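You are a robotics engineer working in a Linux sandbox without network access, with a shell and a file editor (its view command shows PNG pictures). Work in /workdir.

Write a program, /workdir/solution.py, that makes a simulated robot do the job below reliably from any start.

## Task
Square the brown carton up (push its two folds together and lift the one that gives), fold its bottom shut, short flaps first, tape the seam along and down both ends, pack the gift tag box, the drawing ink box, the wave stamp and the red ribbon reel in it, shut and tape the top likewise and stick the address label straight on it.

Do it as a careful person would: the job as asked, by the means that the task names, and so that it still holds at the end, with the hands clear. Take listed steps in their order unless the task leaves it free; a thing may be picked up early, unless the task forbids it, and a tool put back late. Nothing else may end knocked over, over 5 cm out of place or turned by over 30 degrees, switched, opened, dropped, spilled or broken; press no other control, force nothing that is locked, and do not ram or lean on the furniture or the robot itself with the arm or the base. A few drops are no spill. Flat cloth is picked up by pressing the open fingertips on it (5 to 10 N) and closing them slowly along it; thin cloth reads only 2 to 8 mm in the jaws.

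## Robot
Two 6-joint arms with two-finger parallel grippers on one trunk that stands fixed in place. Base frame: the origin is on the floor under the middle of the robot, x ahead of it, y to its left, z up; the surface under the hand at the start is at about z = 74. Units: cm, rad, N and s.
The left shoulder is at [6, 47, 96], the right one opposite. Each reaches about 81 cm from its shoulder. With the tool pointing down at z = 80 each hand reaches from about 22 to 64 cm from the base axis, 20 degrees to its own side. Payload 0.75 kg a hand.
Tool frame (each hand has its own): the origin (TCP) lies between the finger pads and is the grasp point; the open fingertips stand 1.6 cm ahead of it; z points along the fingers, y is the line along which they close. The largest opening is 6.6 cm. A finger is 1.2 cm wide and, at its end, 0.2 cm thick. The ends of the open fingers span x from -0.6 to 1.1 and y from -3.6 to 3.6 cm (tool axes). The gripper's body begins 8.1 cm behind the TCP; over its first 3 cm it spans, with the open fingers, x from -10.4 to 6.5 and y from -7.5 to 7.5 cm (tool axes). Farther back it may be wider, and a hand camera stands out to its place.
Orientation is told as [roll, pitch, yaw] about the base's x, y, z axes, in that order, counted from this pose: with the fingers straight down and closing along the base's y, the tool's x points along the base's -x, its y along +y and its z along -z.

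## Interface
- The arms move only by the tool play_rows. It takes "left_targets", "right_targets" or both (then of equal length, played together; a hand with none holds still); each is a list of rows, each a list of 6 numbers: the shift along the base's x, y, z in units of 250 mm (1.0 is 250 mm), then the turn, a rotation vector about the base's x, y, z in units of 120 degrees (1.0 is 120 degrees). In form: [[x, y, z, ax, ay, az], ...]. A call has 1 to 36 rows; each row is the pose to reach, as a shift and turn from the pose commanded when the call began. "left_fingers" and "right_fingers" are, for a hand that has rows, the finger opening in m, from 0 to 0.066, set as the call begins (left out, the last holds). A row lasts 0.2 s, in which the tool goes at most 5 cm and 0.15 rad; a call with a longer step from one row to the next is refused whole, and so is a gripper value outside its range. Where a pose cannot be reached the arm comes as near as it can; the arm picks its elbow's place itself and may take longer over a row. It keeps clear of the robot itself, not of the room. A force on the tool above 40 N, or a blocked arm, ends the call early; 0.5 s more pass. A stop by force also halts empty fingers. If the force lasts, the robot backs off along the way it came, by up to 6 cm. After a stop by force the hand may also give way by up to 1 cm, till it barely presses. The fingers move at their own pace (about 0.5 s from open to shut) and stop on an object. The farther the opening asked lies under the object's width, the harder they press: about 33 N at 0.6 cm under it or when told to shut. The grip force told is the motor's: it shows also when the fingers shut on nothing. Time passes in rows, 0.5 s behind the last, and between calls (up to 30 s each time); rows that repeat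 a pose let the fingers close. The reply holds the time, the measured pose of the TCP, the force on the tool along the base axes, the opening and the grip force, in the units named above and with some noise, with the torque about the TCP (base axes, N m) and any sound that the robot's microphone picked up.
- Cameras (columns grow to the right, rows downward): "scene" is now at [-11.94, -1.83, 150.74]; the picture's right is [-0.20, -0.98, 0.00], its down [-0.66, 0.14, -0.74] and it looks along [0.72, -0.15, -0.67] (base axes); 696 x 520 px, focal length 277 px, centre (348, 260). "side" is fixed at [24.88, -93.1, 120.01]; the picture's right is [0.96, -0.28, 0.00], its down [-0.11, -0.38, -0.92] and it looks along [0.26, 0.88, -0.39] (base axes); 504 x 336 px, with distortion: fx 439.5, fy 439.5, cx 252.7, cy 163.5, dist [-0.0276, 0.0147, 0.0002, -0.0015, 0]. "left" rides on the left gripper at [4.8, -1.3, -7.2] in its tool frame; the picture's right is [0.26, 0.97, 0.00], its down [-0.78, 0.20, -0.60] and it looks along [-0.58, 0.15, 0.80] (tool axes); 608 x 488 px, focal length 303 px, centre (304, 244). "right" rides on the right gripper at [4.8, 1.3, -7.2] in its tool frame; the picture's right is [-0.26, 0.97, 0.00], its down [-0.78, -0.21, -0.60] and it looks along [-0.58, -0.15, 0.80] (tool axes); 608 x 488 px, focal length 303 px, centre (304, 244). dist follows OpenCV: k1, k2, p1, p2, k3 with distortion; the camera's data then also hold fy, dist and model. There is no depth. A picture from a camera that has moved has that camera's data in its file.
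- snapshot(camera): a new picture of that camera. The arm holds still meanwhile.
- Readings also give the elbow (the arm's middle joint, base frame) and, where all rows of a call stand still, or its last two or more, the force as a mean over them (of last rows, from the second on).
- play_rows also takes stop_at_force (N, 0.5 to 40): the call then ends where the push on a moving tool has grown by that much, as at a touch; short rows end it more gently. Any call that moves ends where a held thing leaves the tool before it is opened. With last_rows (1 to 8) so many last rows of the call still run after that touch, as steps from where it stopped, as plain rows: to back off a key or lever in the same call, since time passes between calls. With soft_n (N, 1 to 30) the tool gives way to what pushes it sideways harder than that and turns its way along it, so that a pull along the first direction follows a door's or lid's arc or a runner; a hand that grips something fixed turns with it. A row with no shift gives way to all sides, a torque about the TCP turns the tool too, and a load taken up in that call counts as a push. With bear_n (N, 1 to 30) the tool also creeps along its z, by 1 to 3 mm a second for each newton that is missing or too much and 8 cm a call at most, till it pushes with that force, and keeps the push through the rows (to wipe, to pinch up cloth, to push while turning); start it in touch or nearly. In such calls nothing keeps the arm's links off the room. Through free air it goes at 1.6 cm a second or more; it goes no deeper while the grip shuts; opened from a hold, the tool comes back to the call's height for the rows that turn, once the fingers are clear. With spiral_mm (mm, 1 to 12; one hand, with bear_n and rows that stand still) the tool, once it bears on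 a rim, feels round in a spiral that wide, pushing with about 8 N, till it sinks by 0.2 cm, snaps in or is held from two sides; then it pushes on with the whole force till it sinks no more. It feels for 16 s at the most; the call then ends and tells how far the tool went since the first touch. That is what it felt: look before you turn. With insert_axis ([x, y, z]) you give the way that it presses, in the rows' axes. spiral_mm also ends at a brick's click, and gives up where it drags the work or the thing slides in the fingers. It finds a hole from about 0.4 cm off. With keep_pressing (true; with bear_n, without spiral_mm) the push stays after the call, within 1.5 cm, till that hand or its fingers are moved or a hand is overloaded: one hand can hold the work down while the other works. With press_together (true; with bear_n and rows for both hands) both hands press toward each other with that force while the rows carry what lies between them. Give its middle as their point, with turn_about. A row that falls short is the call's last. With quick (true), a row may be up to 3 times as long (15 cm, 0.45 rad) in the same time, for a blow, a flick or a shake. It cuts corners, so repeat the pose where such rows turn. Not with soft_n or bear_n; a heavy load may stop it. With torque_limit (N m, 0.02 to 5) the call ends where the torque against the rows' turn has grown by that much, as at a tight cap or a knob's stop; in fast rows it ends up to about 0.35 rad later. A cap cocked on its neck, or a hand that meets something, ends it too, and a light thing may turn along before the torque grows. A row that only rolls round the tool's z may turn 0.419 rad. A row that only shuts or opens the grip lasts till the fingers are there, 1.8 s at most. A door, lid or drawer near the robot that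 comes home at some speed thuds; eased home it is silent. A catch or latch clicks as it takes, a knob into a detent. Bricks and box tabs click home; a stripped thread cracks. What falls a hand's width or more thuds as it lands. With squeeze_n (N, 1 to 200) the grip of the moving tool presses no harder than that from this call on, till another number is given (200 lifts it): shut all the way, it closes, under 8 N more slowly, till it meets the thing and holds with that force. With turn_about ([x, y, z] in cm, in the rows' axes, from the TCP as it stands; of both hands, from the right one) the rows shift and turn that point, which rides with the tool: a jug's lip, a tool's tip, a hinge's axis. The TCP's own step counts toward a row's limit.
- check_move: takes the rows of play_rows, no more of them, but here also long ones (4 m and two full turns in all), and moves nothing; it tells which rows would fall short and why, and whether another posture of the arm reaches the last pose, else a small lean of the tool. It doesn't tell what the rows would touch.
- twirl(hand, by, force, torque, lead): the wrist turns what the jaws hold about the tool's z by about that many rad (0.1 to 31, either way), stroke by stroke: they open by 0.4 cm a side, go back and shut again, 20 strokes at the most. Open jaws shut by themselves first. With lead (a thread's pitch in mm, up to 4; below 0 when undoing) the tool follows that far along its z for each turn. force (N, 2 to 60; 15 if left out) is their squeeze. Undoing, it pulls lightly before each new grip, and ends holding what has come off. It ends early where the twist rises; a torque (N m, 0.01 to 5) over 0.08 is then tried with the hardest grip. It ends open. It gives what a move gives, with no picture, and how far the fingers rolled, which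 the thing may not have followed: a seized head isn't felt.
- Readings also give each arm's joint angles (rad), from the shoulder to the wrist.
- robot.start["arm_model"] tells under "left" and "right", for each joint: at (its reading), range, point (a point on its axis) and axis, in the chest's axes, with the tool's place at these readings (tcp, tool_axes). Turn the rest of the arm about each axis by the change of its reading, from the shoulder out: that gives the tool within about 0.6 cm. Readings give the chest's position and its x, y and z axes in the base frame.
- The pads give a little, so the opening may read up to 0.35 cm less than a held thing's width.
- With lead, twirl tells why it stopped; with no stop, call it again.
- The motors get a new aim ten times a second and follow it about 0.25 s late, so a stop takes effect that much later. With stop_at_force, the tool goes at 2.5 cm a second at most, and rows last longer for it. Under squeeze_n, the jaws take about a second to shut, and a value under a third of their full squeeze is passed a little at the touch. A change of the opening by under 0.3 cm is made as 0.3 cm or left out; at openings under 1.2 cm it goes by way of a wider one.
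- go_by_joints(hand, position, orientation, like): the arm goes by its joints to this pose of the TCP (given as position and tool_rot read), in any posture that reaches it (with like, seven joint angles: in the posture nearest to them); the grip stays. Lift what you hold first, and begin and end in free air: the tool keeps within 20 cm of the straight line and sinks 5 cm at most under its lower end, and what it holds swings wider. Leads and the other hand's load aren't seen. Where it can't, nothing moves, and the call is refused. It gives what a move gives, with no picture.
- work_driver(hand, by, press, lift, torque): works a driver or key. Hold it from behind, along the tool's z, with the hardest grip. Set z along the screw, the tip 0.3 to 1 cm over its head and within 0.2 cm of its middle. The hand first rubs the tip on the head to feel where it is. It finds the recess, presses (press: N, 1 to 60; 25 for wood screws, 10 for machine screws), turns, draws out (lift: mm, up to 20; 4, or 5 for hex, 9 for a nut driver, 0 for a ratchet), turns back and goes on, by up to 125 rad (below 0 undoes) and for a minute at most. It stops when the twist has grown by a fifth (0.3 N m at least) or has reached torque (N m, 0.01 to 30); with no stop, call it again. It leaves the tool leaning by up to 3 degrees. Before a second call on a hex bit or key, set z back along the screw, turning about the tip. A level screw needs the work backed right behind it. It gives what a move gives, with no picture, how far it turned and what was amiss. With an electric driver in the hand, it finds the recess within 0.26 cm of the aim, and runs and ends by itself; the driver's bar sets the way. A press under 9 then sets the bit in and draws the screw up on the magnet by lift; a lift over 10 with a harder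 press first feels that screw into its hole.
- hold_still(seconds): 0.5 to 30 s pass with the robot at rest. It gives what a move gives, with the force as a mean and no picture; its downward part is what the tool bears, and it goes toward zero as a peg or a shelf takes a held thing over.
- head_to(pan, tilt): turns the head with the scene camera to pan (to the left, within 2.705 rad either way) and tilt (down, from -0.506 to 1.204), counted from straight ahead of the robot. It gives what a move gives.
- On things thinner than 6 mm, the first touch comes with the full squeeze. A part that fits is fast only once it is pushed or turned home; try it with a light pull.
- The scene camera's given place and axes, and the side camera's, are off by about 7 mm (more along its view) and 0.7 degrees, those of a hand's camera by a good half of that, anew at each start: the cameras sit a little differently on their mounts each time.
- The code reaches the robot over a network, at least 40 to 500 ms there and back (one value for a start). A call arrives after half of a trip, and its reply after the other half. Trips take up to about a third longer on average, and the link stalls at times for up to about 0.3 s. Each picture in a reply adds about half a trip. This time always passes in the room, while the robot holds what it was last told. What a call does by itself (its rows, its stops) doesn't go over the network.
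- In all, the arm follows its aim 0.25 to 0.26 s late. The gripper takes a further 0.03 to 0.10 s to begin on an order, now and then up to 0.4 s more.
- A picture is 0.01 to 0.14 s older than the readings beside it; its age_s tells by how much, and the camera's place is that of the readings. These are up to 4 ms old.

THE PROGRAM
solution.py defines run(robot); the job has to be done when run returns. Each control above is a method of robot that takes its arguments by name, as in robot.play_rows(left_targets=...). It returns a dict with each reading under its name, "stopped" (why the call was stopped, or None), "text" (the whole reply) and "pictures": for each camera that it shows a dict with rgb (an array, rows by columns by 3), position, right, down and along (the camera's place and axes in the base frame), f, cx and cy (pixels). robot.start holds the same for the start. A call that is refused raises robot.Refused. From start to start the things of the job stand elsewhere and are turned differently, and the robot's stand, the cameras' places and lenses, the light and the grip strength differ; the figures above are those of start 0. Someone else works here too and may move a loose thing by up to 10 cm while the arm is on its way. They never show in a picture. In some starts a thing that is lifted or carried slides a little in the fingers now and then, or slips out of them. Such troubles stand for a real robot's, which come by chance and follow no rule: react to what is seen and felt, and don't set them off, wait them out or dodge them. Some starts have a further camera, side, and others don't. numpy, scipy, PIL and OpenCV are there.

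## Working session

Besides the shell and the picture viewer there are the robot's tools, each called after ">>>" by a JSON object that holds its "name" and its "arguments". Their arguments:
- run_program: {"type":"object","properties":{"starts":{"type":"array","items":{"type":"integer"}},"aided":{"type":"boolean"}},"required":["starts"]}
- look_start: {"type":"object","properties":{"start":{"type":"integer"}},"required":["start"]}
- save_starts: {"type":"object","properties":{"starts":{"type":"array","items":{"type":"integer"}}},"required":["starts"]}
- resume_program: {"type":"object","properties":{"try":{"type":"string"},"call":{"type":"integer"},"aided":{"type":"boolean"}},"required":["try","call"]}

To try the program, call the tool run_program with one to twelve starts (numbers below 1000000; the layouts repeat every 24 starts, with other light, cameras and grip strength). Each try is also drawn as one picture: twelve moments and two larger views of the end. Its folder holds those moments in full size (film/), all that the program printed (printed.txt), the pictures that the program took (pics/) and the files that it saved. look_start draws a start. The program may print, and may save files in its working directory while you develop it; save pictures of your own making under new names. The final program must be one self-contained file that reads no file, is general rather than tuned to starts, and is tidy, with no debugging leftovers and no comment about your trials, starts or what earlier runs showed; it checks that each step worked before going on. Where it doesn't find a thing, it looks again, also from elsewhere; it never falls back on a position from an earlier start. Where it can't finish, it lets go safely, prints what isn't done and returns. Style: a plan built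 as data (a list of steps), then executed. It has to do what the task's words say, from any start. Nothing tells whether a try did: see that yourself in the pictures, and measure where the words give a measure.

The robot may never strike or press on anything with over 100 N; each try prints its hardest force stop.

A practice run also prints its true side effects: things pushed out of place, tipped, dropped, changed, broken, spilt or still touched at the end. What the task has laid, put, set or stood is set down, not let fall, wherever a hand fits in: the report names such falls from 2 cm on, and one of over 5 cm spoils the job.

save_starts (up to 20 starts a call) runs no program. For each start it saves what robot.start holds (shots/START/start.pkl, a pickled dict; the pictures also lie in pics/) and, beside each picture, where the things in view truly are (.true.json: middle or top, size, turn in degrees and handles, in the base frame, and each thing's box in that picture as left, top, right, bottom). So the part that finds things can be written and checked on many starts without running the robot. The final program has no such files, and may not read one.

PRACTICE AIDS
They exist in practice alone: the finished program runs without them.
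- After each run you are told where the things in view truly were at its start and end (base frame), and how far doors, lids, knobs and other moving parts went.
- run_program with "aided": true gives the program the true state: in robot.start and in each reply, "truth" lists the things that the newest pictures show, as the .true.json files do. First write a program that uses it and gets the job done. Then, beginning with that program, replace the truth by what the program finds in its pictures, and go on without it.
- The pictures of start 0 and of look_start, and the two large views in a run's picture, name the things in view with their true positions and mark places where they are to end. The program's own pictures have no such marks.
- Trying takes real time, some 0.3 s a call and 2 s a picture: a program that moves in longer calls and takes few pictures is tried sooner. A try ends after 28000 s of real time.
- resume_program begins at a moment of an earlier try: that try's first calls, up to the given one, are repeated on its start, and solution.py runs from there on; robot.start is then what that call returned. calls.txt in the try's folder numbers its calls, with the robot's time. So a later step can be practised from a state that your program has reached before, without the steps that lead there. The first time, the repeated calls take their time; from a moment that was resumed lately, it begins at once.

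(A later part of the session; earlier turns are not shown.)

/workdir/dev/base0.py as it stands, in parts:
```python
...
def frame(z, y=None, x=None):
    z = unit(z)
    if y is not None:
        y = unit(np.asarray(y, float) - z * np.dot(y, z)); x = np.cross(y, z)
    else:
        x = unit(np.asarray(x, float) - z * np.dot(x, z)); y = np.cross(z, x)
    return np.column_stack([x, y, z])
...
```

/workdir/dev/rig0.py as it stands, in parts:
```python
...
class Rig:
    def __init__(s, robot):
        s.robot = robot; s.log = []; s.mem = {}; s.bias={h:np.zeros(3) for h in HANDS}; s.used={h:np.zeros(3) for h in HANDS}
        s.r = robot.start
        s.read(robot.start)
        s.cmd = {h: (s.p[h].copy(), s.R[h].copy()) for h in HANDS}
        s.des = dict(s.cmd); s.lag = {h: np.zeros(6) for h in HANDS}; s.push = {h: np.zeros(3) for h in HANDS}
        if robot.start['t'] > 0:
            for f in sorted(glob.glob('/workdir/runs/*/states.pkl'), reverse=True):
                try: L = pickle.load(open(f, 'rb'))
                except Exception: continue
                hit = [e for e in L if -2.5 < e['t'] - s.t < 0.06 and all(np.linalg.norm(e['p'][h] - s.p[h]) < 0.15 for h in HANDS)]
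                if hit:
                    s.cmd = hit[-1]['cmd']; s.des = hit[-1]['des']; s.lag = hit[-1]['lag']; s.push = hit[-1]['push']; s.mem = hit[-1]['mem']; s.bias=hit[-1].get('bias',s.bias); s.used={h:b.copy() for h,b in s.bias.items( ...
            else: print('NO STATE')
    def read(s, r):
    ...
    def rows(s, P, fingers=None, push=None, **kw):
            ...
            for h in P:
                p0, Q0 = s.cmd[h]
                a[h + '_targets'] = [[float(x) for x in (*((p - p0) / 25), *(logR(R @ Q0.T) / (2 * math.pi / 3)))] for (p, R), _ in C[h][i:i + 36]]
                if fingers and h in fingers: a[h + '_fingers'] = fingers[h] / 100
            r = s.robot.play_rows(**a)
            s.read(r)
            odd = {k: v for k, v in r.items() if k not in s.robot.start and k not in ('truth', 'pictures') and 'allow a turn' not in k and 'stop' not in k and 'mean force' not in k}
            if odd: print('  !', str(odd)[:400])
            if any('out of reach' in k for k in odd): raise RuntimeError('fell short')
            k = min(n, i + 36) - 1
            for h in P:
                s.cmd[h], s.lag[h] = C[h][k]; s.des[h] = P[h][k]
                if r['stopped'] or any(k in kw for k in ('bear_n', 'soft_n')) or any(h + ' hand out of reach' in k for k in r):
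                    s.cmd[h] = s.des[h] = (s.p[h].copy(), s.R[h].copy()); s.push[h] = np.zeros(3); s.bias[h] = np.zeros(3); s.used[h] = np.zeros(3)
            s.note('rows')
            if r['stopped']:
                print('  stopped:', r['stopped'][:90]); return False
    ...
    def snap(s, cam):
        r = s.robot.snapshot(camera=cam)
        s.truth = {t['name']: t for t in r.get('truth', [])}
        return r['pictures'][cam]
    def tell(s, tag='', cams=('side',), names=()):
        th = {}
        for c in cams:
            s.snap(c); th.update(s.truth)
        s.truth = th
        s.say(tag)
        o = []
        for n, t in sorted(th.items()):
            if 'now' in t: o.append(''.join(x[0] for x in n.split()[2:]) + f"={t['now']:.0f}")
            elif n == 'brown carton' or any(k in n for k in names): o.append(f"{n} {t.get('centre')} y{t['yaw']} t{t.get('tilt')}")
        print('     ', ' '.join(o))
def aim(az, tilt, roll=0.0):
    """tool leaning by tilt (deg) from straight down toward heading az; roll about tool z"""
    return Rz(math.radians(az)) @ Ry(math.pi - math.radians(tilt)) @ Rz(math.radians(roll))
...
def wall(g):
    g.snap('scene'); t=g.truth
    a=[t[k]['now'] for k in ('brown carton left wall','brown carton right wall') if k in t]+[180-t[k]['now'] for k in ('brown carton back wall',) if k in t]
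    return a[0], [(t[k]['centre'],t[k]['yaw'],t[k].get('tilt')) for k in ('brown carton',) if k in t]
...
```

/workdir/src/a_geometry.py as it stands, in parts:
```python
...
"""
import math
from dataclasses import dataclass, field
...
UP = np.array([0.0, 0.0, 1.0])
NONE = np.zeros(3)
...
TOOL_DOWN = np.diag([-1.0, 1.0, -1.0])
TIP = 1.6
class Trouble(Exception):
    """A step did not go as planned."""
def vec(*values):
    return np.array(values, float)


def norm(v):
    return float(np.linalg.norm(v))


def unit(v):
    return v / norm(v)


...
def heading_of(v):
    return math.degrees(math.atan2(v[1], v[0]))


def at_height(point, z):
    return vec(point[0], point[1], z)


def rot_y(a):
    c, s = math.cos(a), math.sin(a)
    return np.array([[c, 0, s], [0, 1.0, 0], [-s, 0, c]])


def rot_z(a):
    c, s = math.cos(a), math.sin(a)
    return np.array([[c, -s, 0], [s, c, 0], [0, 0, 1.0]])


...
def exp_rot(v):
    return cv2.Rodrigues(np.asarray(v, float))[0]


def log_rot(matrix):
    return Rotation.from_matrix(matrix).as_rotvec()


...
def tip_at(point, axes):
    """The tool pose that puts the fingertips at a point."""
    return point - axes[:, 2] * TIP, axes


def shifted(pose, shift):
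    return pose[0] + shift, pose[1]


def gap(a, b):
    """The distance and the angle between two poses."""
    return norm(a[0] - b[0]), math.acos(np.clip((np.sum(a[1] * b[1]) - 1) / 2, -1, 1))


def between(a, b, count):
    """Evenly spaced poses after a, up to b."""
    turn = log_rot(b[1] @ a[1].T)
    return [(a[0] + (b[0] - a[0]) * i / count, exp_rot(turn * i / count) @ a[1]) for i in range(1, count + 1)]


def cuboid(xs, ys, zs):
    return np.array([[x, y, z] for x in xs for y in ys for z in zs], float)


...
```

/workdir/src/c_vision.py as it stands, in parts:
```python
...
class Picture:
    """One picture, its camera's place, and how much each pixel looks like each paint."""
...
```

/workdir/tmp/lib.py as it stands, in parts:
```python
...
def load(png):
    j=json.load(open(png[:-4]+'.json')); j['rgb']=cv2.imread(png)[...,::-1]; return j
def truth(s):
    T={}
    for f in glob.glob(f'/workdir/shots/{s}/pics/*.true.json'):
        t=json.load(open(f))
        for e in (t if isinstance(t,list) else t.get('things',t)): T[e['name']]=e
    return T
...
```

```bash
cd /workdir; cut -c1-190 runs/044_start3/printed.txt | head -20; cut -c1-150 runs/051_start3/printed.txt | head -40; cut -c1-170 runs/053_start3/printed.txt | head -16; ls runs/053_start3 runs/053_start3/film; python3 -c "
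import pickle
s=pickle.load(open('shots/3/start.pkl','rb')); print([k for k in s]); print({k:v for k,v in s['pictures']['scene'].items() if k!='rgb'}); print(s['arm_model']['left'])"
```

```text
resumed from /workdir/runs/043_start3/states.pkl 242.7
[242.7] start c [43.1, -9.2, 86.1] ex [0.88, -0.48, 0.0] ez [0.0, -0.0, -1.0] th 87 {bb: -1, fb: 0, ft: 0, lb: 89, rb: 90, rt: 0} res 0.06
[250.9] ready L p[48.0, 0.9, 96.5] d[-0.1, -0.1, -0.7] F[6.0, -4.0, -0.0] w0.0 R p[37.7, -19.2, 97.2] d[0.1, 0.0, -0.0] F[2.0, 1.0, 2.0] w6.6
[256.1] 15 2 bias [[-2.0, -1.1, 1.0], [-0.7, -0.0, -0.9]] b25 f14 l87 r90 L [5.0, 4.0, -2.0] R [1.0, -3.0, 2.0]
[257.4] 30 0 bias [[-2.0, -1.1, 1.0], [-0.7, -0.0, -0.9]] b30 f29 l88 r90 L [1.0, 10.0, 1.0] R [-5.0, -8.0, 3.0]
[258.6] 45 0 bias [[-2.0, -1.1, 1.0], [-0.7, -0.0, -0.9]] b46 f46 l88 r90 L [-3.0, 14.0, 2.0] R [-7.0, -9.0, 6.0]
[259.9] 60 0 bias [[-1.5, -0.9, 0.7], [-0.5, -0.0, -0.7]] b64 f62 l89 r90 L [1.0, 7.0, 6.0] R [-5.0, -9.0, 5.0]
[262.2] 75 1 bias [[-1.3, -0.6, 0.3], [-0.4, 0.1, -0.8]] b90 f78 l90 r90 L [5.0, -3.0, 6.0] R [-1.0, -4.0, 7.0]
[263.4] 92 1 bias [[-0.0, -0.0, 0.0], [-0.0, 0.0, -0.0]] b90 f79 l90 r90 L [-7.0, 10.0, 16.0] R [-6.0, -7.0, 15.0]
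[267.3] folded b90 f79 l90 r90 L [-7.0, 10.0, 15.0] R [-6.0, -7.0, 15.0]
[267.3]  L p[44.1, -6.7, 93.4] d[0.0, -0.4, 1.0] F[-7.0, 10.0, 15.0] w0.0 R p[42.2, -11.7, 94.3] d[0.6, 0.2, 1.9] F[-6.0, -7.0, 15.0] w6.6
[268.8] let go b54 f45 l89 r90 L [4.0, -4.0, -2.0] R [4.0, 3.0, -1.0]
[268.8] long c [43.9, -8.4, 86.1] ex [0.87, -0.49, 0.0] ez [0.0, 0.0, -1.0] th 87 {bb: 54, bt: 2, fb: 45, ft: -1, lb: 89, rb: 90} res 0.05
[279.0] held b90 f90 l90 r90 L [-4.0, 3.0, 15.0] R [1.0, 1.0, -2.0]
lifted tcp in gun [5.3, -0.4, 0.7] beta 49 skew [-0.0, -1.0] X [0.92, 0.39, -0.01] F [1.5, -0.3, -8.1] T [-0.23, 0.12, -0.09] w 2.16
[294.2] gun c [43.8, -8.8, 86.1] ex [0.87, -0.49, -0.0] ez [-0.0, 0.0, -1.0] th 87 {bb: 90, fb: 90, lb: 90, lt: 0, rb: 90} res 0.05
up tcp in gun [4.7, 0.4, 0.4] beta 52 skew [-0.0, -3.0] X [0.02, -0.05, -1.0] F [3.9, 0.5, -6.1] T [0.0, 0.01, -0.08] w 2.16
resumed from /workdir/runs/044_start3/states.pkl 301.7
[301.7] start c [43.8, -8.8, 86.1] ex [0.87, -0.49, -0.0] ez [-0.0, 0.0, -1.0] th 87 {bb: 90, fb: 90, lb: 90, lt: 0, rb: 90} res 0.05
306.5 before rol [-3.2, 0.9, -5.0] lean 1 F [0.0, -1.0, -2.0]
308.6 touch rol [-1.3, 0.2, -6.0] lean 4 F [-10.0, 6.0, -3.0]
  ! {'heard': 'rip'}
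310.5 up1 rol [-1.2, 0.5, -3.7] lean 9 F [-9.0, 6.0, -5.0]
  ! {'heard': 'rip'}
312.3 up2 rol [-1.1, 0.2, -0.3] lean 13 F [-8.0, 6.0, -3.0]
313.8 corner rol [-0.2, 0.4, 1.0] lean 17 F [-5.0, 6.0, -1.0]
315.5 corner2 rol [-1.3, -1.3, -0.2] lean 24 F [-6.0, 6.0, -2.0]
  ! {'heard': 'rip'}
318.5 top rol [3.6, -0.7, 1.2] lean 31 F [-2.0, 5.0, 1.0]
[318.5]  c [43.8, -8.8, 86.1] ex [0.87, -0.49, -0.0] ez [-0.0, 0.0, -1.0] th 87 {bb: 90, fb: 90, lb: 90, lt: 0, rb: 90} res 0.05
[319.9] left up b90 f90 l90 r90 L [2.0, -3.0, -2.0] R [4.0, 2.0, 1.0]
  ! {'heard': 'rip, rip'}
327.6 mid rol [-8.3, -0.0, 1.1] lean 37 F [1.0, 1.0, -1.0]
  ! {'heard': 'rip, rip'}
330.5 mid2 rol [-2.7, 0.1, 1.2] lean 48 F [-2.0, -4.0, -1.0]
332.1 edge rol [1.4, 0.1, 0.1] lean 48 F [-3.0, -5.0, -5.0]
333.6 c1 rol [2.1, 0.0, 0.4] lean 50 F [-2.0, -4.0, -3.0]
334.9 c2 rol [1.9, 0.5, 0.2] lean 53 F [0.0, 0.0, -2.0]
  ! {'heard': 'rip'}
335.9 c3 rol [1.2, 0.3, 0.1] lean 54 F [6.0, 2.0, 1.0]
  ! {'heard': 'rip'}
337.6 down1 rol [1.2, -0.2, -3.0] lean 54 F [4.0, 1.0, -2.0]
  ! {'heard': 'rip'}
339.6 down2 rol [1.2, -0.3, -6.5] lean 54 F [5.0, -0.0, -1.0]
[339.6]  c [43.9, -8.6, 86.1] ex [0.87, -0.49, -0.0] ez [0.0, 0.0, -1.0] th 87 {bb: 90, bt: 1, fb: 90, lb: 90, rb: 90} res 0.04
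341.6 lean 48 rol [1.3, -0.1, -7.1] lean 44 F [7.0, 5.0, -6.0]
343.0 lean 42 rol [1.3, -0.1, -6.4] lean 39 F [7.0, 6.0, -5.0]
344.5 lean 36 rol [1.8, -0.1, -6.0] lean 33 F [7.0, 5.0, -3.0]
345.9 lean 30 rol [2.4, 0.1, -5.8] lean 27 F [9.0, 4.0, -1.0]
  ! {'heard': 'snap'}
resumed from /workdir/runs/051_start3/states.pkl 349.0
[349.0] start c [43.9, -8.6, 86.1] ex [0.87, -0.49, 0.0] ez [0.0, -0.0, -1.0] th 87 {bb: 90, bt: 1, fb: 90, ft: 1, lb: 90, lt: 0} res 0.06
[378.1] touch c [44.1, -8.7, 86.1] ex [0.87, -0.49, -0.0] ez [0.0, 0.0, -1.0] th 87 {bb: 90, bt: 1, fb: 90, ft: 0, lb: 90, lt: 0} res 0.05
[379.5] squeezed c [44.2, -8.8, 86.2] ex [0.88, -0.48, -0.0] ez [-0.0, 0.0, -1.0] th 87 {bb: 90, bt: 1, fb: 90, ft: 0, lb: 90, lt: 0} res 0.05
[383.1] yawed c [44.6, -14.9, 86.5] ex [1.0, -0.08, 0.0] ez [0.01, 0.06, -1.0] th 87 {bb: 90, bt: 1, fb: 90, lb: 90, lt: 0} res 0.05
[383.1]  L p[45.6, -5.4, 84.9] d[0.8, 0.7, 0.5] F[-4.0, 10.0, 3.0] w0.0 R p[43.5, -24.3, 84.5] d[0.2, -0.4, 0.0] F[-4.0, -5.0, 2.0] w6.48
[384.8] lifted c [44.4, -14.9, 90.7] ex [1.0, -0.08, -0.0] ez [-0.0, 0.01, -1.0] th 87 {bb: 90, bt: 1, fb: 90, lb: 90, lt: 0} res 0.05
[387.9] turn c [43.8, -14.8, 91.8] ex [0.49, -0.04, 0.87] ez [0.86, -0.11, -0.49] th 87 {bb: 90, bt: 1, fb: 90, lb: 90, lt: 0, rb: 90, rt: 0} res 0.05
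[391.1] turn c [42.8, -14.3, 90.3] ex [-0.66, 0.11, 0.74] ez [0.71, -0.23, 0.67] th 87 {bb: 90, bt: 1, fb: 90, ft: 0, lb: 90, lt: 0, rt: 0} res 0.06
[394.2] turn c [44.3, -14.5, 89.1] ex [-0.82, 0.17, -0.54] ez [-0.56, -0.11, 0.82] th 87 {bb: 90, bt: 1, fb: 90, ft: 0, lb: 90, lt: 0, rb: 90} res 0.06
[396.1] over c [43.7, -14.7, 81.5] ex [-0.98, 0.09, -0.18] ez [-0.18, -0.09, 0.98] th 87 {bb: 90, bt: 1, fb: 90, ft: 0, lb: 90, lt: 0} res 0.06
[397.6] down c [43.2, -14.9, 79.3] ex [-1.0, 0.06, -0.0] ez [-0.0, -0.01, 1.0] th 87 {bb: 90, bt: 1, fb: 90, ft: 0, lb: 90, lt: 0} res 0.05
[397.6]  L p[45.4, -5.6, 82.0] d[0.6, 0.5, 0.6] F[-5.0, 10.0, 4.0] w0.0 R p[43.6, -24.4, 81.8] d[0.4, -0.5, 0.3] F[-3.0, -6.0, 6.0] w6.48
[401.4] end c [42.8, -14.9, 79.2] ex [-1.0, 0.05, -0.0] ez [-0.0, -0.0, 1.0] th 87 {bb: 90, bt: 1, fb: 90, ft: 0, lb: 90, lt: 0, rt: 0} res 0.04
runs/053_start3:
calls.txt
film
film.png
pics
printed.txt
solution.py
states.pkl

runs/053_start3/film:
00_349s.png
01_349s.png
02_368s.png
03_380s.png
04_383s.png
05_385s.png
06_388s.png
07_391s.png
08_394s.png
09_398s.png
10_401s.png
11_402s.png
['stopped', 'text', 't', 'left_position', 'left_tool_rot', 'left_contact_force', 'left_torque', 'left_gripper_width', 'left_grasp_force', 'left_joint angles', 'left_elbow', 'right_position', 'right_tool_rot', 'right_contact_force', 'right_torque', 'right_gripper_width', 'right_grasp_force', 'right_joint angles', 'right_elbow', 'chest position', 'chest axes', 'head pan, tilt', 'pictures', 'arm_model']
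{'position': array([-12.93,  -1.58, 149.2 ]), 'right': array([-0.1982, -0.9802,  0.    ]), 'down': array([-0.7806,  0.1578, -0.6048]), 'along': array([ 0.5928, -0.1199, -0.7964]), 'f': 337.5, 'cx': 348.0, 'cy': 260.0, 'age_s': 0.036}
{'at': [0.92223, 0.36792, 0.0, 1.11335, -0.00035, 1.67796, 0.91804], 'range': [[-3.05433, 3.05433], [-1.81514, 1.22173], [0.0, 0.0], [0.03491, 3.10669], [-3.05433, 3.05433], [-1.8326, 2.19911], [-3.05433, 3.05433]], 'point': [[6.0, 47.0, -4.8], [6.0, 47.0, 0.0], [6.0, 47.0, 0.0], [15.87, 33.97, 25.85], [27.91, 18.1, 27.64], [33.92, 10.16, 28.53], [33.81, 10.31, 18.06]], 'axis': [[0.0, 0.0, -1.0], [0.797, 0.604, 0.0], [0.0, 0.0, 0.0], [0.797, 0.604, 0.0], [-0.6016, 0.7938, -0.0894], [0.7969, 0.6041, 0.0003], [0.0104, -0.0143, 0.9998]], 'slides': [False, False, False, False, False, False, False], 'tcp': [33.72, 10.44, 8.56], 'tool_axes': [[-0.9999, 0.0033, 0.0097], [0.0034, 0.9999, 0.0143], [-0.0096, 0.0143, -0.9999]]}
```

```bash
cd /workdir; cat > src/b_arms.py <<'EOF'


# ---------------------------------------------------------------- the arms

HANDS = ('left', 'right')
UPPER_ARM, FOREARM, WRIST, ELBOW_BEND = 30.594, 30.0, 20.0, 0.1974
LOW_STOPS = vec(-3.054, -1.815, 0.62, -3.054, -1.832, -3.054)
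HIGH_STOPS = vec(3.054, 1.2217, 3.106, 3.054, 2.199, 3.054)
TRAILING = vec(1.5, 10, 7, 3, 3, 4) / 1000
STIFFNESS = vec(86, 270, 225, 35, 75, 20) * 100
WIDEST = 6.6
HAND_HULL = np.vstack([cuboid((0,), (-3.6, 3.6), (TIP,)), cuboid((-2.2, 2.2), (-8, 8), (-6.5, -9.5)),
                       cuboid((6.5,), (-3, 3), (-7, -9)), cuboid((-10.4,), (-2.5, 2.5), (-10, -13.5)),
                       cuboid((-3, 3), (-3, 3), (-WRIST,))])


class Slipped(Trouble):
    """What the fingers held has left them."""


def joint_room(joints):
    return float(min((joints - LOW_STOPS).min(), (HIGH_STOPS - joints).min()))


class Arm:
    """One arm's kinematics, its latest readings and what it has been told.  A pose is (TCP, tool axes)."""

    def __init__(self, name):
        self.name, self.sense = name, -1.0 if name == 'left' else 1.0
        self.shoulder = vec(6, -47 * self.sense, 96)
        self.pose = self.goal = self.sent = self.joints = self.force = self.width = None
        self.trim, self.push, self.lag = NONE, NONE, np.zeros(6)
        self.load = None

    def read(self, reply):
        turn = Rotation.from_euler('xyz', reply[f'{self.name}_tool_rot']).as_matrix()
        self.pose = vec(*reply[f'{self.name}_position']), turn @ TOOL_DOWN
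        self.joints = np.delete(vec(*reply[f'{self.name}_joint angles']), 2)
        self.force, self.width = vec(*reply[f'{self.name}_contact_force']), reply[f'{self.name}_gripper_width']

    def rest(self):
        """Take the measured pose for the commanded one."""
        self.goal = self.sent = self.pose
        self.trim = self.push = NONE

    def chain(self, joints):
        """The pose, the elbow, the wrist and the axes of the six joints."""
        waist = rot_z(self.sense * joints[0])
        elbow = self.shoulder + waist @ rot_y(joints[1] + ELBOW_BEND)[:, 2] * UPPER_ARM
        forearm = waist @ rot_y(joints[1] + joints[2])
        wrist = elbow + forearm[:, 2] * FOREARM
        rolled = forearm @ rot_z(self.sense * joints[3])
        axes = rolled @ rot_y(joints[4]) @ rot_z(self.sense * joints[5])
        pins = [self.sense * UP, waist[:, 1], waist[:, 1], self.sense * forearm[:, 2], rolled[:, 1], self.sense * axes[:, 2]]
        return (wrist + axes[:, 2] * WRIST, axes), elbow, wrist, np.array(pins)

    def postures(self, pose):
        """Both sets of joint angles that give a pose, whatever the joints' stops."""
        x, y, z = pose[0] - pose[1][:, 2] * WRIST - self.shoulder
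        span = math.sqrt(x * x + y * y + z * z)
        if not 5 < span < UPPER_ARM + FOREARM - 0.01:
            return []
        waist, slope = math.atan2(y, x), math.atan2(math.hypot(x, y), z)
        upper = slope - math.acos((UPPER_ARM ** 2 + span ** 2 - FOREARM ** 2) / (2 * UPPER_ARM * span)) - ELBOW_BEND
        fore = slope + math.acos((FOREARM ** 2 + span ** 2 - UPPER_ARM ** 2) / (2 * FOREARM * span))
        m = (rot_z(waist) @ rot_y(fore)).T @ pose[1]
        bend = math.acos(min(1.0, max(-1.0, m[2, 2])))
        return [vec(self.sense * waist, upper, fore - upper, self.sense * math.atan2(k * m[1, 2], k * m[0, 2]),
                    k * bend, self.sense * math.atan2(k * m[2, 1], -k * m[2, 0])) for k in (1, -1)]

    def nearest(self, pose, joints):
        return min(self.postures(pose), key=lambda q: abs(q - joints)[3:5].sum(), default=None)

    def room_along(self, joints, path):
        """The least distance from the joints' stops and from a straight wrist along a path; below 0 if it is not possible."""
        room, last = joint_room(joints), path[0]
        for pose in path[1:]:
            distance, angle = gap(last, pose)
            for part in between(last, pose, math.ceil(max(distance / 4, angle / 0.25, 1))):
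                following = self.nearest(part, joints)
                if following is None or abs(following - joints).max() > 0.9:
                    return -1.0
                joints, room = following, min(room, joint_room(following), abs(following[4]) - 0.1)
            last = pose
        return room

    def posture_for(self, path):
        """The room along a path and the joint angles to begin it with."""
        options = [(self.room_along(q, path), q) for q in self.postures(path[0])]
        return max(options, key=lambda o: min(o[0], 0.25) + 0.1 * (o[1][4] > 0) * (o[0] > 0.05), default=(-1.0, None))

    def commands(self, path, push):
        """What to command so that the soft joints follow a path and press with a force: (pose, lag) for each row."""
        joints, lag, rows = self.nearest(self.sent, self.joints), self.lag, []
        joints = last = self.nearest(shifted(self.goal, self.trim), joints)
        for i, pose in enumerate(path):
            joints = self.nearest(shifted(pose, self.trim), last)
            if joints is None or joint_room(joints) < min(-0.1, joint_room(last) - 1e-6) or abs(joints - last).max() > 0.7:
                raise Trouble(f'the {self.name} arm cannot follow its path at {np.round(pose[0])}')
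            lag, last = np.clip(lag + (joints - last) / 0.012, -1, 1), joints
            (tcp, _), elbow, wrist, pins = self.chain(joints)
            levers = np.cross(pins, tcp - np.array([self.shoulder, self.shoulder, elbow, wrist, wrist, wrist]))
            upper, fore, hand = np.diff([self.shoulder, elbow, wrist, tcp], axis=0) @ np.cross(pins[1], UP) / (30, 30, 20)
            sag = vec(0, 12 * upper + 11 * fore + 3 * hand, 6 * fore + 3 * hand, -0.55 * levers[3, 2], -0.25 * levers[4, 2], 0) / 1000
            force = self.push + (push - self.push) * min(1, (i + 1) / min(len(path), 4))
            rows.append((self.chain(joints + TRAILING * lag - sag + levers @ force / STIFFNESS)[0], lag))
        return rows

    def raised(self, pose, floor):
        """The pose lifted till hand and load clear a height, and drawn in if the arm is too short for that."""
        hull = HAND_HULL if self.load is None else np.vstack([HAND_HULL, self.load])
        tcp = pose[0] + UP * max(0.0, floor - pose[0][2] - (hull @ pose[1][2]).min())
        out = tcp - pose[1][:, 2] * WRIST - self.shoulder
        if tcp[2] > pose[0][2] and norm(out) > 58:
            tcp = tcp - unit(at_height(out, 0)) * (norm(out[:2]) - math.sqrt(58 ** 2 - out[2] ** 2))
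        return tcp, pose[1]

    def sweep(self, first, last, floor):
        """A path that is straight in the joints but keeps above a height."""
        for count in range(2, 120):
            path = [self.chain(first + (last - first) * i / count)[0] for i in range(count + 1)]
            steps = np.array([gap(a, b) for a, b in zip(path, path[1:])]).max(0)
            if steps[0] < 4.4 and steps[1] < 0.135 and abs(last - first).max() / count < 0.2:
                break
        return [self.raised(pose, floor) for pose in path[1:]]


class Motion:
    """Moves the two arms along paths."""

    def __init__(self, robot):
        self.robot = robot
        self.left, self.right = Arm('left'), Arm('right')
        self.arms = {'left': self.left, 'right': self.right}
        self.heard = []
        self.read(robot.start)
        for arm in self.arms.values():
            arm.rest()

    def read(self, reply):
        for arm in self.arms.values():
            arm.read(reply)
        self.heard += str(reply.get('heard') or '').replace(',', ' ').split()

    def play(self, paths, fingers=None, push=None, **options):
        """Play one path for each named hand, a pose a row."""
        count = max(map(len, paths.values()))
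        paths = {hand: path + path[-1:] * (count - len(path)) for hand, path in paths.items()}
        push = {hand: (push or {}).get(hand, self.arms[hand].push) for hand in paths}
        options.update({f'{hand}_fingers': min(width, WIDEST) / 100 for hand, width in (fingers or {}).items()})
        for _ in range(8):
            paths = self._play_till_stop(paths, push, options)
            if not paths:
                return
        raise Trouble('the arm stops again and again')

    def _play_till_stop(self, paths, push, options):
        """Returns what is left of the paths after a harmless stop."""
        arms = [self.arms[hand] for hand in paths]
        rows, last = [], [arm.sent for arm in arms]
        for i, row in enumerate(zip(*(arm.commands(paths[arm.name], push[arm.name]) for arm in arms))):
            steps = np.array([gap(a, b[0]) for a, b in zip(last, row)]).max(0)
            parts = math.ceil(max(steps[0] / 4.9, steps[1] / 0.147, 1))
            rows += [(i, poses, [lag for _, lag in row]) for poses in zip(*(between(a, b[0], parts) for a, b in zip(last, row)))]
            last = rows[-1][1]
        for first in range(0, len(rows), 36):
            chunk = rows[first:first + 36]
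            targets = {f'{arm.name}_targets': [[*((poses[k][0] - arm.sent[0]) / 25).tolist(),
                                                *(log_rot(poses[k][1] @ arm.sent[1].T) * 1.5 / math.pi).tolist()]
                                               for _, poses, _ in chunk] for k, arm in enumerate(arms)}
            reply = self.robot.play_rows(**targets, **options)
            self.read(reply)
            short = [key for key in reply if 'out of reach' in key]
            if reply['stopped'] or short:
                for arm in arms:
                    arm.rest()
                why = reply['stopped'] or short[0]
                if 'left the tool' not in why:
                    raise Trouble(why)
                if any(arm.load is not None and (len(arms) == 1 or f'{arm.name} hand' in why) for arm in arms):
                    raise Slipped(why)
                row = int((re.findall(r'row (\d+)', why) or [1])[0])
                return {hand: path[chunk[min(row, len(chunk)) - 1][0]:] for hand, path in paths.items()}
            for arm, pose, lag in zip(arms, *chunk[-1][1:]):
                arm.goal, arm.sent, arm.lag, arm.push = paths[arm.name][chunk[-1][0]], pose, lag, push[arm.name]
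        return None

    def move(self, ways, speed=15.0, spin=0.6, hold=0, **options):
        """Go straight through a pose or a list of poses with each named hand, both in step."""
        ways = {hand: way if isinstance(way, list) else [way] for hand, way in ways.items()}
        paths = {hand: [self.arms[hand].goal] for hand in ways}
        for k in range(max(map(len, ways.values()))):
            ends = {hand: way[min(k, len(way) - 1)] for hand, way in ways.items()}
            distance, angle = np.array([gap(paths[hand][-1], ends[hand]) for hand in ways]).max(0)
            count = math.ceil(max(distance / speed * 5, angle / spin * 5, 1) - 1e-6)
            for hand in ways:
                paths[hand] += between(paths[hand][-1], ends[hand], count)
        self.play({hand: path[1:] + path[-1:] * hold for hand, path in paths.items()}, **options)

    def shift(self, hand, by, **options):
        self.move({hand: shifted(self.arms[hand].goal, by)}, **options)

    def stay(self, hands, rows=3, **options):
        self.play({hand: [self.arms[hand].goal] * rows for hand in hands}, **options)

    def grip(self, hand, width, rows=4, **options):
        self.stay([hand], rows, fingers={hand: width}, **options)

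    def settle(self, *hands, within=0.25):
        """In free air: trim the command till the hands read where they are meant to be."""
        for _ in range(3):
            off = [arm for arm in map(self.arms.get, hands) if norm(arm.goal[0] - arm.pose[0]) > within]
            if not off:
                return
            for arm in off:
                arm.trim = arm.trim + 0.8 * np.clip(arm.goal[0] - arm.pose[0], -1.5, 1.5)
            self.stay([arm.name for arm in off], 2)

    def by_joints(self, arm, pose, joints):
        turn = Rotation.from_matrix(pose[1] @ TOOL_DOWN).as_euler('xyz')
        reply = self.robot.go_by_joints(hand=arm.name, position=pose[0].tolist(), orientation=turn.tolist(),
                                        like=np.insert(joints, 2, 0).tolist())
        self.read(reply)
        arm.rest()
        if reply['stopped']:
            raise Trouble(reply['stopped'])
        arm.goal = arm.sent = pose

    def lift(self, hands, floor):
        """Ease off and rise till these hands clear a height."""
        arms = [self.arms[hand] for hand in hands]
        ups = {arm.name: arm.raised(arm.goal, floor) for arm in arms}
        if any(gap(ups[arm.name], arm.goal)[0] > 0.2 or arm.push.any() for arm in arms):
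            self.move(ups, speed=18, push=dict.fromkeys(hands, NONE))

    def travel(self, ways, floor, fingers=None, speed=15.0):
        """Up, across above a height and down to the first pose of each way, in a posture that can go on along that way."""
        ways = {hand: way if isinstance(way, list) else [way] for hand, way in ways.items()}
        self.lift(list(ways), floor)
        paths = {}
        for hand, way in ways.items():
            arm = self.arms[hand]
            arm.trim, above = NONE, arm.raised(way[0], floor)
            room, joints = arm.posture_for([above] + way)
            if room < -0.05:
                raise Trouble(f'the {hand} hand cannot reach {np.round(way[0][0])}')
            present = arm.nearest(arm.goal, arm.joints)
            if present[4] * joints[4] < 0 or min(abs(present[4]), abs(joints[4])) < 0.12:
                self.lift([hand], floor + 7)
                above = arm.raised(above, floor + 7)
                self.by_joints(arm, above, arm.nearest(above, joints))
                paths[hand] = [above]
            else:
                paths[hand] = arm.sweep(present, joints, floor)
        self.play(paths, fingers)
        if any(gap(self.arms[hand].goal, way[0])[0] > 0.05 for hand, way in ways.items()):
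            self.move({hand: way[0] for hand, way in ways.items()}, speed)
EOF
sed -i 's/^import math$/import math\nimport re/' src/a_geometry.py
python3 - <<'EOF'
exec(open('/workdir/tmp/lib.py').read())
for s in range(0,24,3):
    st=pickle.load(open(f'/workdir/shots/{s}/start.pkl','rb'))
    class Rb: start=st
    m=Motion(Rb)
    print(st['chest position'],st['arm_model']['left']['point'][1],[ (round(gap(a.chain(a.joints)[0],a.pose)[0],2), np.abs(a.nearest(a.pose,a.joints)-a.joints).max().round(3)) for a in m.arms.values()], st['pictures']['scene']['f'], st['pictures']['left']['f'],st['pictures']['scene']['rgb'].shape, m.left.pose[0], m.right.pose[0])
EOF
grep -h -i "reach\|refus" runs/*/printed.txt | cut -c1-220 | sort | uniq | head -12
```

```text
[-0.01, -0.01, 95.99] [6.0, 47.0, 0.0] [(0.04, np.float64(0.001)), (0.02, np.float64(0.001))] 277.4 303.3 (520, 696, 3) [ 28.16   6.23 106.79] [ 34.47 -23.61 106.63]
[0.01, 0.01, 96.01] [6.0, 47.0, 0.0] [(0.06, np.float64(0.001)), (0.06, np.float64(0.002))] 337.5 303.3 (520, 696, 3) [ 33.73  10.43 104.55] [ 39.11 -14.2   97.8 ]
[0.02, -0.0, 95.99] [6.0, 47.0, 0.0] [(0.05, np.float64(0.002)), (0.06, np.float64(0.002))] 264.4 303.3 (520, 696, 3) [ 34.63  69.31 105.26] [ 31.5  -15.95 105.52]
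[-0.02, -0.0, 96.01] [6.0, 47.0, 0.0] [(0.08, np.float64(0.002)), (0.05, np.float64(0.002))] 287.6 303.3 (520, 696, 3) [ 34.24   8.47 102.43] [ 43.14 -27.12  97.81]
[0.0, -0.0, 96.0] [6.0, 47.0, 0.0] [(0.03, np.float64(0.002)), (0.03, np.float64(0.003))] 267.4 303.3 (520, 696, 3) [ 32.96  12.62 105.67] [ 37.16 -18.94  98.92]
[-0.01, 0.03, 96.0] [6.0, 47.0, 0.0] [(0.13, np.float64(0.003)), (0.07, np.float64(0.002))] 354.9 303.3 (520, 696, 3) [ 33.83   9.97 104.19] [ 37.76 -17.67  99.8 ]
[0.0, 0.01, 95.99] [6.0, 47.0, 0.0] [(0.05, np.float64(0.003)), (0.08, np.float64(0.003))] 353.5 303.3 (520, 696, 3) [38.52 15.89 97.73] [ 31.79 -15.2  105.91]
[0.02, 0.0, 96.01] [6.0, 47.0, 0.0] [(0.05, np.float64(0.002)), (0.03, np.float64(0.002))] 348.7 303.3 (520, 696, 3) [37.64 18.01 98.48] [ 37.83 -17.5  100.15]
    if any('out of reach' in k for k in odd): raise RuntimeError('fell short')
    if q is None or margin(q) < 0 and margin(q) < margin(q0) - 1e-6: raise RuntimeError(f'unreachable {h} {r2(p)} {q}')
  ! {'left hand out of reach, approached as far as the arm can': 'row 2 (row 2: joint 6 at its end (1 is at the shoulder); short by 0.9 cm and 0.017 rad)'}
  ! {'left hand out of reach, approached as far as the arm can': 'row 2 (row 2: joint 6 at its end (1 is at the shoulder); short by 1.0 cm and 0.017 rad)'}
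  ! {'left hand out of reach, approached as far as the arm can': 'row 2 (row 2: joint 6 at its end (1 is at the shoulder); short by 1.2 cm and 0.017 rad)'}
  ! {'left hand out of reach, approached as far as the arm can': 'row 3 (row 3: joint 6 at its end (1 is at the shoulder); short by 0.5 cm and 0.017 rad)'}
  ! {'left hand out of reach, approached as far as the arm can': 'row 3 (row 3: joint 6 at its end (1 is at the shoulder); short by 0.6 cm and 0.017 rad)'}
  ! {'left hand out of reach, approached as far as the arm can': 'row 3 (row 3: joint 6 at its end (1 is at the shoulder); short by 0.7 cm and 0.017 rad)', 'stops so far': '5, the hardest at 47 N'}
  ! {'left hand out of reach, approached as far as the arm can': 'row 3 (row 3: joint 6 at its end (1 is at the shoulder); short by 0.7 cm and 0.017 rad)'}
  ! {'left hand out of reach, approached as far as the arm can': 'row 3 (row 3: joint 6 at its end (1 is at the shoulder); short by 1.4 cm and 0.017 rad)', 'stops so far': '5, the hardest at 47 N'}
  ! {'left hand out of reach, approached as far as the arm can': 'row 4 (row 4: joint 6 at its end (1 is at the shoulder); short by 0.7 cm and 0.017 rad)'}
  ! {'left hand out of reach, approached as far as the arm can': 'row 4 (row 4: the arm is stretched; short by 0.6 cm and 0.0 rad)'}
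```

```bash
cd /workdir; mkdir -p dev/old; mv dev/base0.py dev/rig0.py dev/e1.py dev/old/; head -5 runs/053_start3/calls.txt | cut -c1-200; tail -3 runs/053_start3/calls.txt | cut -c1-200
cat > b.sh <<'EOF'
#!/bin/bash
# b.sh            final build;   b.sh 'python config'   dev build
cd /workdir
cat src/*.py > solution.py
if [ $# -gt 0 ]; then cat dev/harness.py >> solution.py; for a in "$@"; do if [ -f "$a" ]; then cat "$a" >> solution.py; else echo "$a" >> solution.py; fi; done; fi
python3 -c "exec(compile(open('/workdir/solution.py').read(),'solution.py','exec'))" && wc -l solution.py
EOF
cat > dev/harness.py <<'EOF'


# ================= DEV HARNESS =================
import glob, pickle, os, traceback
np.set_printoptions(precision=1, suppress=True, linewidth=170)
STOP = None; FROM = None; EXTRA = None; QUIET = False
def freeze(o):
    if isinstance(o, Goods): return ('#goods', o.name)
    if isinstance(o, dict): return ('#dict', [(freeze(k), freeze(v)) for k, v in o.items()])
    if isinstance(o, (list, tuple, set)): return ('#' + type(o).__name__, [freeze(v) for v in o])
    if type(o).__name__ in globals() and hasattr(o, '__dict__'): return ('#obj', type(o).__name__, freeze(o.__dict__))
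    return o
def thaw(o):
    if not isinstance(o, tuple): return o
    if o[0] == '#goods': return next(g for g in globals().values() if isinstance(g, Goods) and g.name == o[1])
    if o[0] == '#dict': return {thaw(k): thaw(v) for k, v in o[1]}
    if o[0] == '#obj':
        x = object.__new__(globals()[o[1]]); x.__dict__.update(thaw(o[2])); return x
    return {'#list': list, '#tuple': tuple, '#set': set}[o[0]](thaw(v) for v in o[1])
class Spy:
    def __init__(s, robot):
        s.r = robot; s.start = robot.start; s.Refused = robot.Refused; s.n = 0; s.t = robot.start['t']; s.pics = 0
        s.truth = {t['name']: t for t in robot.start.get('truth', [])}; s.fresh = {}; s.shots = []; s.job = None; s.step = ''
    def __getattr__(s, name):
        def call(**k):
            r = getattr(s.r, name)(**k); s.n += 1; s.t = r.get('t', s.t)
            if r.get('stopped'): log('STOP', r['stopped'][:80])
            if r.get('heard') and 'rip' not in r['heard'] or 'snap' in str(r.get('heard')): log('heard', r['heard'])
            if name == 'snapshot':
                s.pics += 1; s.fresh = {t['name']: t for t in r.get('truth', [])}; s.truth.update(s.fresh)
                raw = {a: b for a, b in r['pictures'][k['camera']].items() if a != 'rgb'}
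                s.shots.append(dict(n=s.n, t=s.t, step=s.step, camera=k['camera'], raw=raw, truth=s.fresh, job=state(s.job)))
                pickle.dump(s.shots, open('shots.pkl', 'wb'))
            return r
        return call
def state(job): return freeze({k: v for k, v in job.__dict__.items() if k != 'robot'})
def log(*a):
    if not QUIET: print(f'  {SPY.t:.0f}', *[np.round(x, 1) if isinstance(x, (float, np.ndarray)) else x for x in a])
def true_carton(T=None):
    T = {k[13:]: v for k, v in (SPY.fresh if T is None else T).items() if k.startswith('brown carton')}
    a = [T[k]['now'] for k in ('left wall', 'right wall') if k in T] + [180 - T[k]['now'] for k in ('back wall',) if k in T]
    th = math.radians(a[0]) if a else math.pi / 2
    e = vec(math.cos(th), -math.sin(th), 0); n = vec(math.sin(th), math.cos(th), 0)
    mid = {'front': -7 * e + vec(0, .175, 0), 'back': 7 * e - vec(0, .175, 0), 'left': vec(-10, 0, 0) - .175 * n, 'right': vec(10, 0, 0) + .175 * n}
    P = []
    for k, t in T.items():
        w = k.split()
        if k == '': P.append((mid['front'], t['centre']))
        elif k.endswith('wall'): P.append((mid[w[0]], t['centre']))
        elif k.endswith('flap'): P.append((mid[w[0]] + UP * (5.07 if w[0] in ('front', 'back') else 4.68) * (1 if w[1] == 'top' else -1), t['pivot']))
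    if len(P) < 3: return None
    A = np.array([p[0] for p in P]); B = np.array([p[1] for p in P], float)
    K = Rotation.align_vectors(B - B.mean(0), A - A.mean(0))[0].as_matrix(); c = B.mean(0) - K @ A.mean(0)
    return c, K, math.degrees(th), {''.join(x[0] for x in k.split()[:2]): round(t['now']) for k, t in sorted(T.items()) if k.endswith('flap')}
def tc(tag='', snap=False):
    if snap: SPY.snapshot(camera='scene')
    r = true_carton()
    if r: log(tag, 'TRUE c', r[0], 'ex', round(heading_of(r[1][:, 0]), 1), 'ez', str(np.round(r[1][:, 2], 2).tolist()), 'th', round(r[2]), ' '.join(f'{k}{v}' for k, v in r[3].items() if abs(v) > 4))
def ti(name):
    t = SPY.fresh.get(name)
    return (vec(*t['centre']), t['yaw'], t.get('tilt')) if t else None
def arms(tag='', hands=HANDS):
    log(tag, *[x for h in hands for a in [SPY.job.arms[h]] for x in (h[0].upper(), a.pose[0], 'd', a.pose[0] - a.goal[0], 'F', np.round(a.force), 'w', a.width)])
def run(robot):
    global SPY
    SPY = Spy(robot); job = SPY.job = Job(SPY); first = 0; saved = []
    if robot.start['t'] > 0:
        for f in sorted(glob.glob('/workdir/runs/*/steps.pkl'), reverse=True):
            hit = [e for e in pickle.load(open(f, 'rb')) if -6 < e['t'] - SPY.t < 0.06 and all(norm(e['p'][h] - job.arms[h].pose[0]) < 0.15 for h in HANDS)]
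            if hit:
                e = hit[-1]
                if FROM: e = ([x for x in hit if x['next'] == FROM] or hit)[0]
                job.__dict__.update(thaw(e['job'])); job.left, job.right = job.arms['left'], job.arms['right']; SPY.n = e['n']
                name = FROM or e['next']; first = [p[0] for p in PLAN].index(name) if name else len(PLAN); print('resumed', f[14:17], name); break
        else: print('NO STATE'); return
    def wrapped(i, what, act):
        def go(job, *a):
            SPY.step = what
            try: act(job, *a)
            except (Trouble, robot.Refused) as e:
                log('TROUBLE in', what, ':', str(e)[:150], [f.name + ':' + str(f.lineno) for f in traceback.extract_tb(e.__traceback__)[1:4]]); raise
            saved.append(dict(t=SPY.t, n=SPY.n, p={h: job.arms[h].pose[0] for h in HANDS}, job=state(job), next=PLAN[i + 1][0] if i + 1 < len(PLAN) else None))
            pickle.dump(saved, open('steps.pkl', 'wb')); print(f'#{SPY.n} t{SPY.t:.0f} {what}')
        return go
    last = [p[0] for p in PLAN].index(STOP) + 1 if STOP else len(PLAN)
    execute(job, [(p[0], wrapped(i, p[0], p[1]), *p[2:]) for i, p in enumerate(PLAN)][first:last])
    if EXTRA: EXTRA(job)
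    print('pictures', SPY.pics)
EOF
cat > src/e_job.py <<'EOF'


# ---------------------------------------------------------------- looking

HEAD = dict(pan=-0.3, tilt=0.9)
PARK = {'left': (vec(33, 24, 103), aim(-35, 15)), 'right': (vec(36, -48, 103), aim(0, 15))}


def finger_shape(pose, width):
    """Both fingers of a hand.  Parameters: their shift in the base frame."""
    finger = np.vstack([cuboid((-0.35, 0.8), (0, 0.2), (TIP,)), cuboid((-0.73, 1.49), (0, 1.28), (-1.5,))]) + vec(0, width / 2, 0)
    return lambda shift: [('robot', pose[0] + (finger * (1, side, 1)) @ pose[1].T + shift) for side in (1, -1)]


class Job(Motion):
    """The robot with all that it has found out so far."""

    def __init__(self, robot):
        super().__init__(robot)
        self.table_colours = {}
        self.mounts = dict.fromkeys(HANDS, NONE)
        self.scene_error = np.zeros(6)

    def look(self, camera='scene'):
        reply = self.robot.snapshot(camera=camera)
        picture = Picture(reply['pictures'][camera], self.table_colours.get(camera))
        self.table_colours[camera] = picture.table
        if camera == 'scene':
            picture.eye, picture.axes = picture.eye + self.scene_error[:3], exp_rot(self.scene_error[3:]) @ picture.axes
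        else:
            picture.eye = picture.eye - self.arms[camera].pose[1] @ self.mounts[camera]
        return picture

    def park(self, *hands, floor=101):
        hands = [hand for hand in hands or HANDS if gap(self.arms[hand].goal, PARK[hand])[0] > 1]
        if hands:
            self.travel({hand: PARK[hand] for hand in hands}, floor)


def sight_cameras(job):
    job.robot.head_to(**HEAD)
    for arm in job.arms.values():
        job.by_joints(arm, shifted(arm.pose, UP), arm.joints)
    for z, x in ((96, 44), (83, 44), (83, 38)):
        job.travel({'left': tip_at(vec(x, -6, z), aim(-75, 50)), 'right': tip_at(vec(x, -24, z), aim(75, 50))}, 82, dict.fromkeys(HANDS, 0))
        job.settle(*HANDS)
        job.look()
        job.stay(HANDS, 3, fingers=dict.fromkeys(HANDS, 6.6))
        job.look()
    job.park(floor=90)
    job.look()
EOF
cat > src/z_plan.py <<'EOF'


# ---------------------------------------------------------------- the plan

PLAN = [
    ('sight the cameras', sight_cameras),
]


def execute(job, plan):
    for number, (what, act, *arguments) in enumerate(plan):
        act(job, *arguments)


def run(robot):
    execute(Job(robot), PLAN)
EOF
cat > tmp/x.py <<'EOF'
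def EXTRA(job):
    a=job.right; R=aim(0,60)
    for D in (57.5,58.5,59.3,60,60.4):
        p=a.shoulder+vec(D,0,0)+R[:,2]*20
        r=job.robot.check_move(right_targets=[[*((p-a.sent[0])/25).tolist(),*(log_rot(R@a.sent[1].T)*1.5/math.pi).tolist()]])
        print(D,a.postures((p,R))[0][2],r['text'][:130])
EOF
./b.sh tmp/x.py
```

```text
1 0.8 s go_by_joints
2 1.6 s go_by_joints
3 2.8 s head_to
4 5.3 s play_rows
5 6.3 s play_rows
334 401.4 s play_rows
335 401.5 s snapshot
336 401.6 s snapshot
859 solution.py
```

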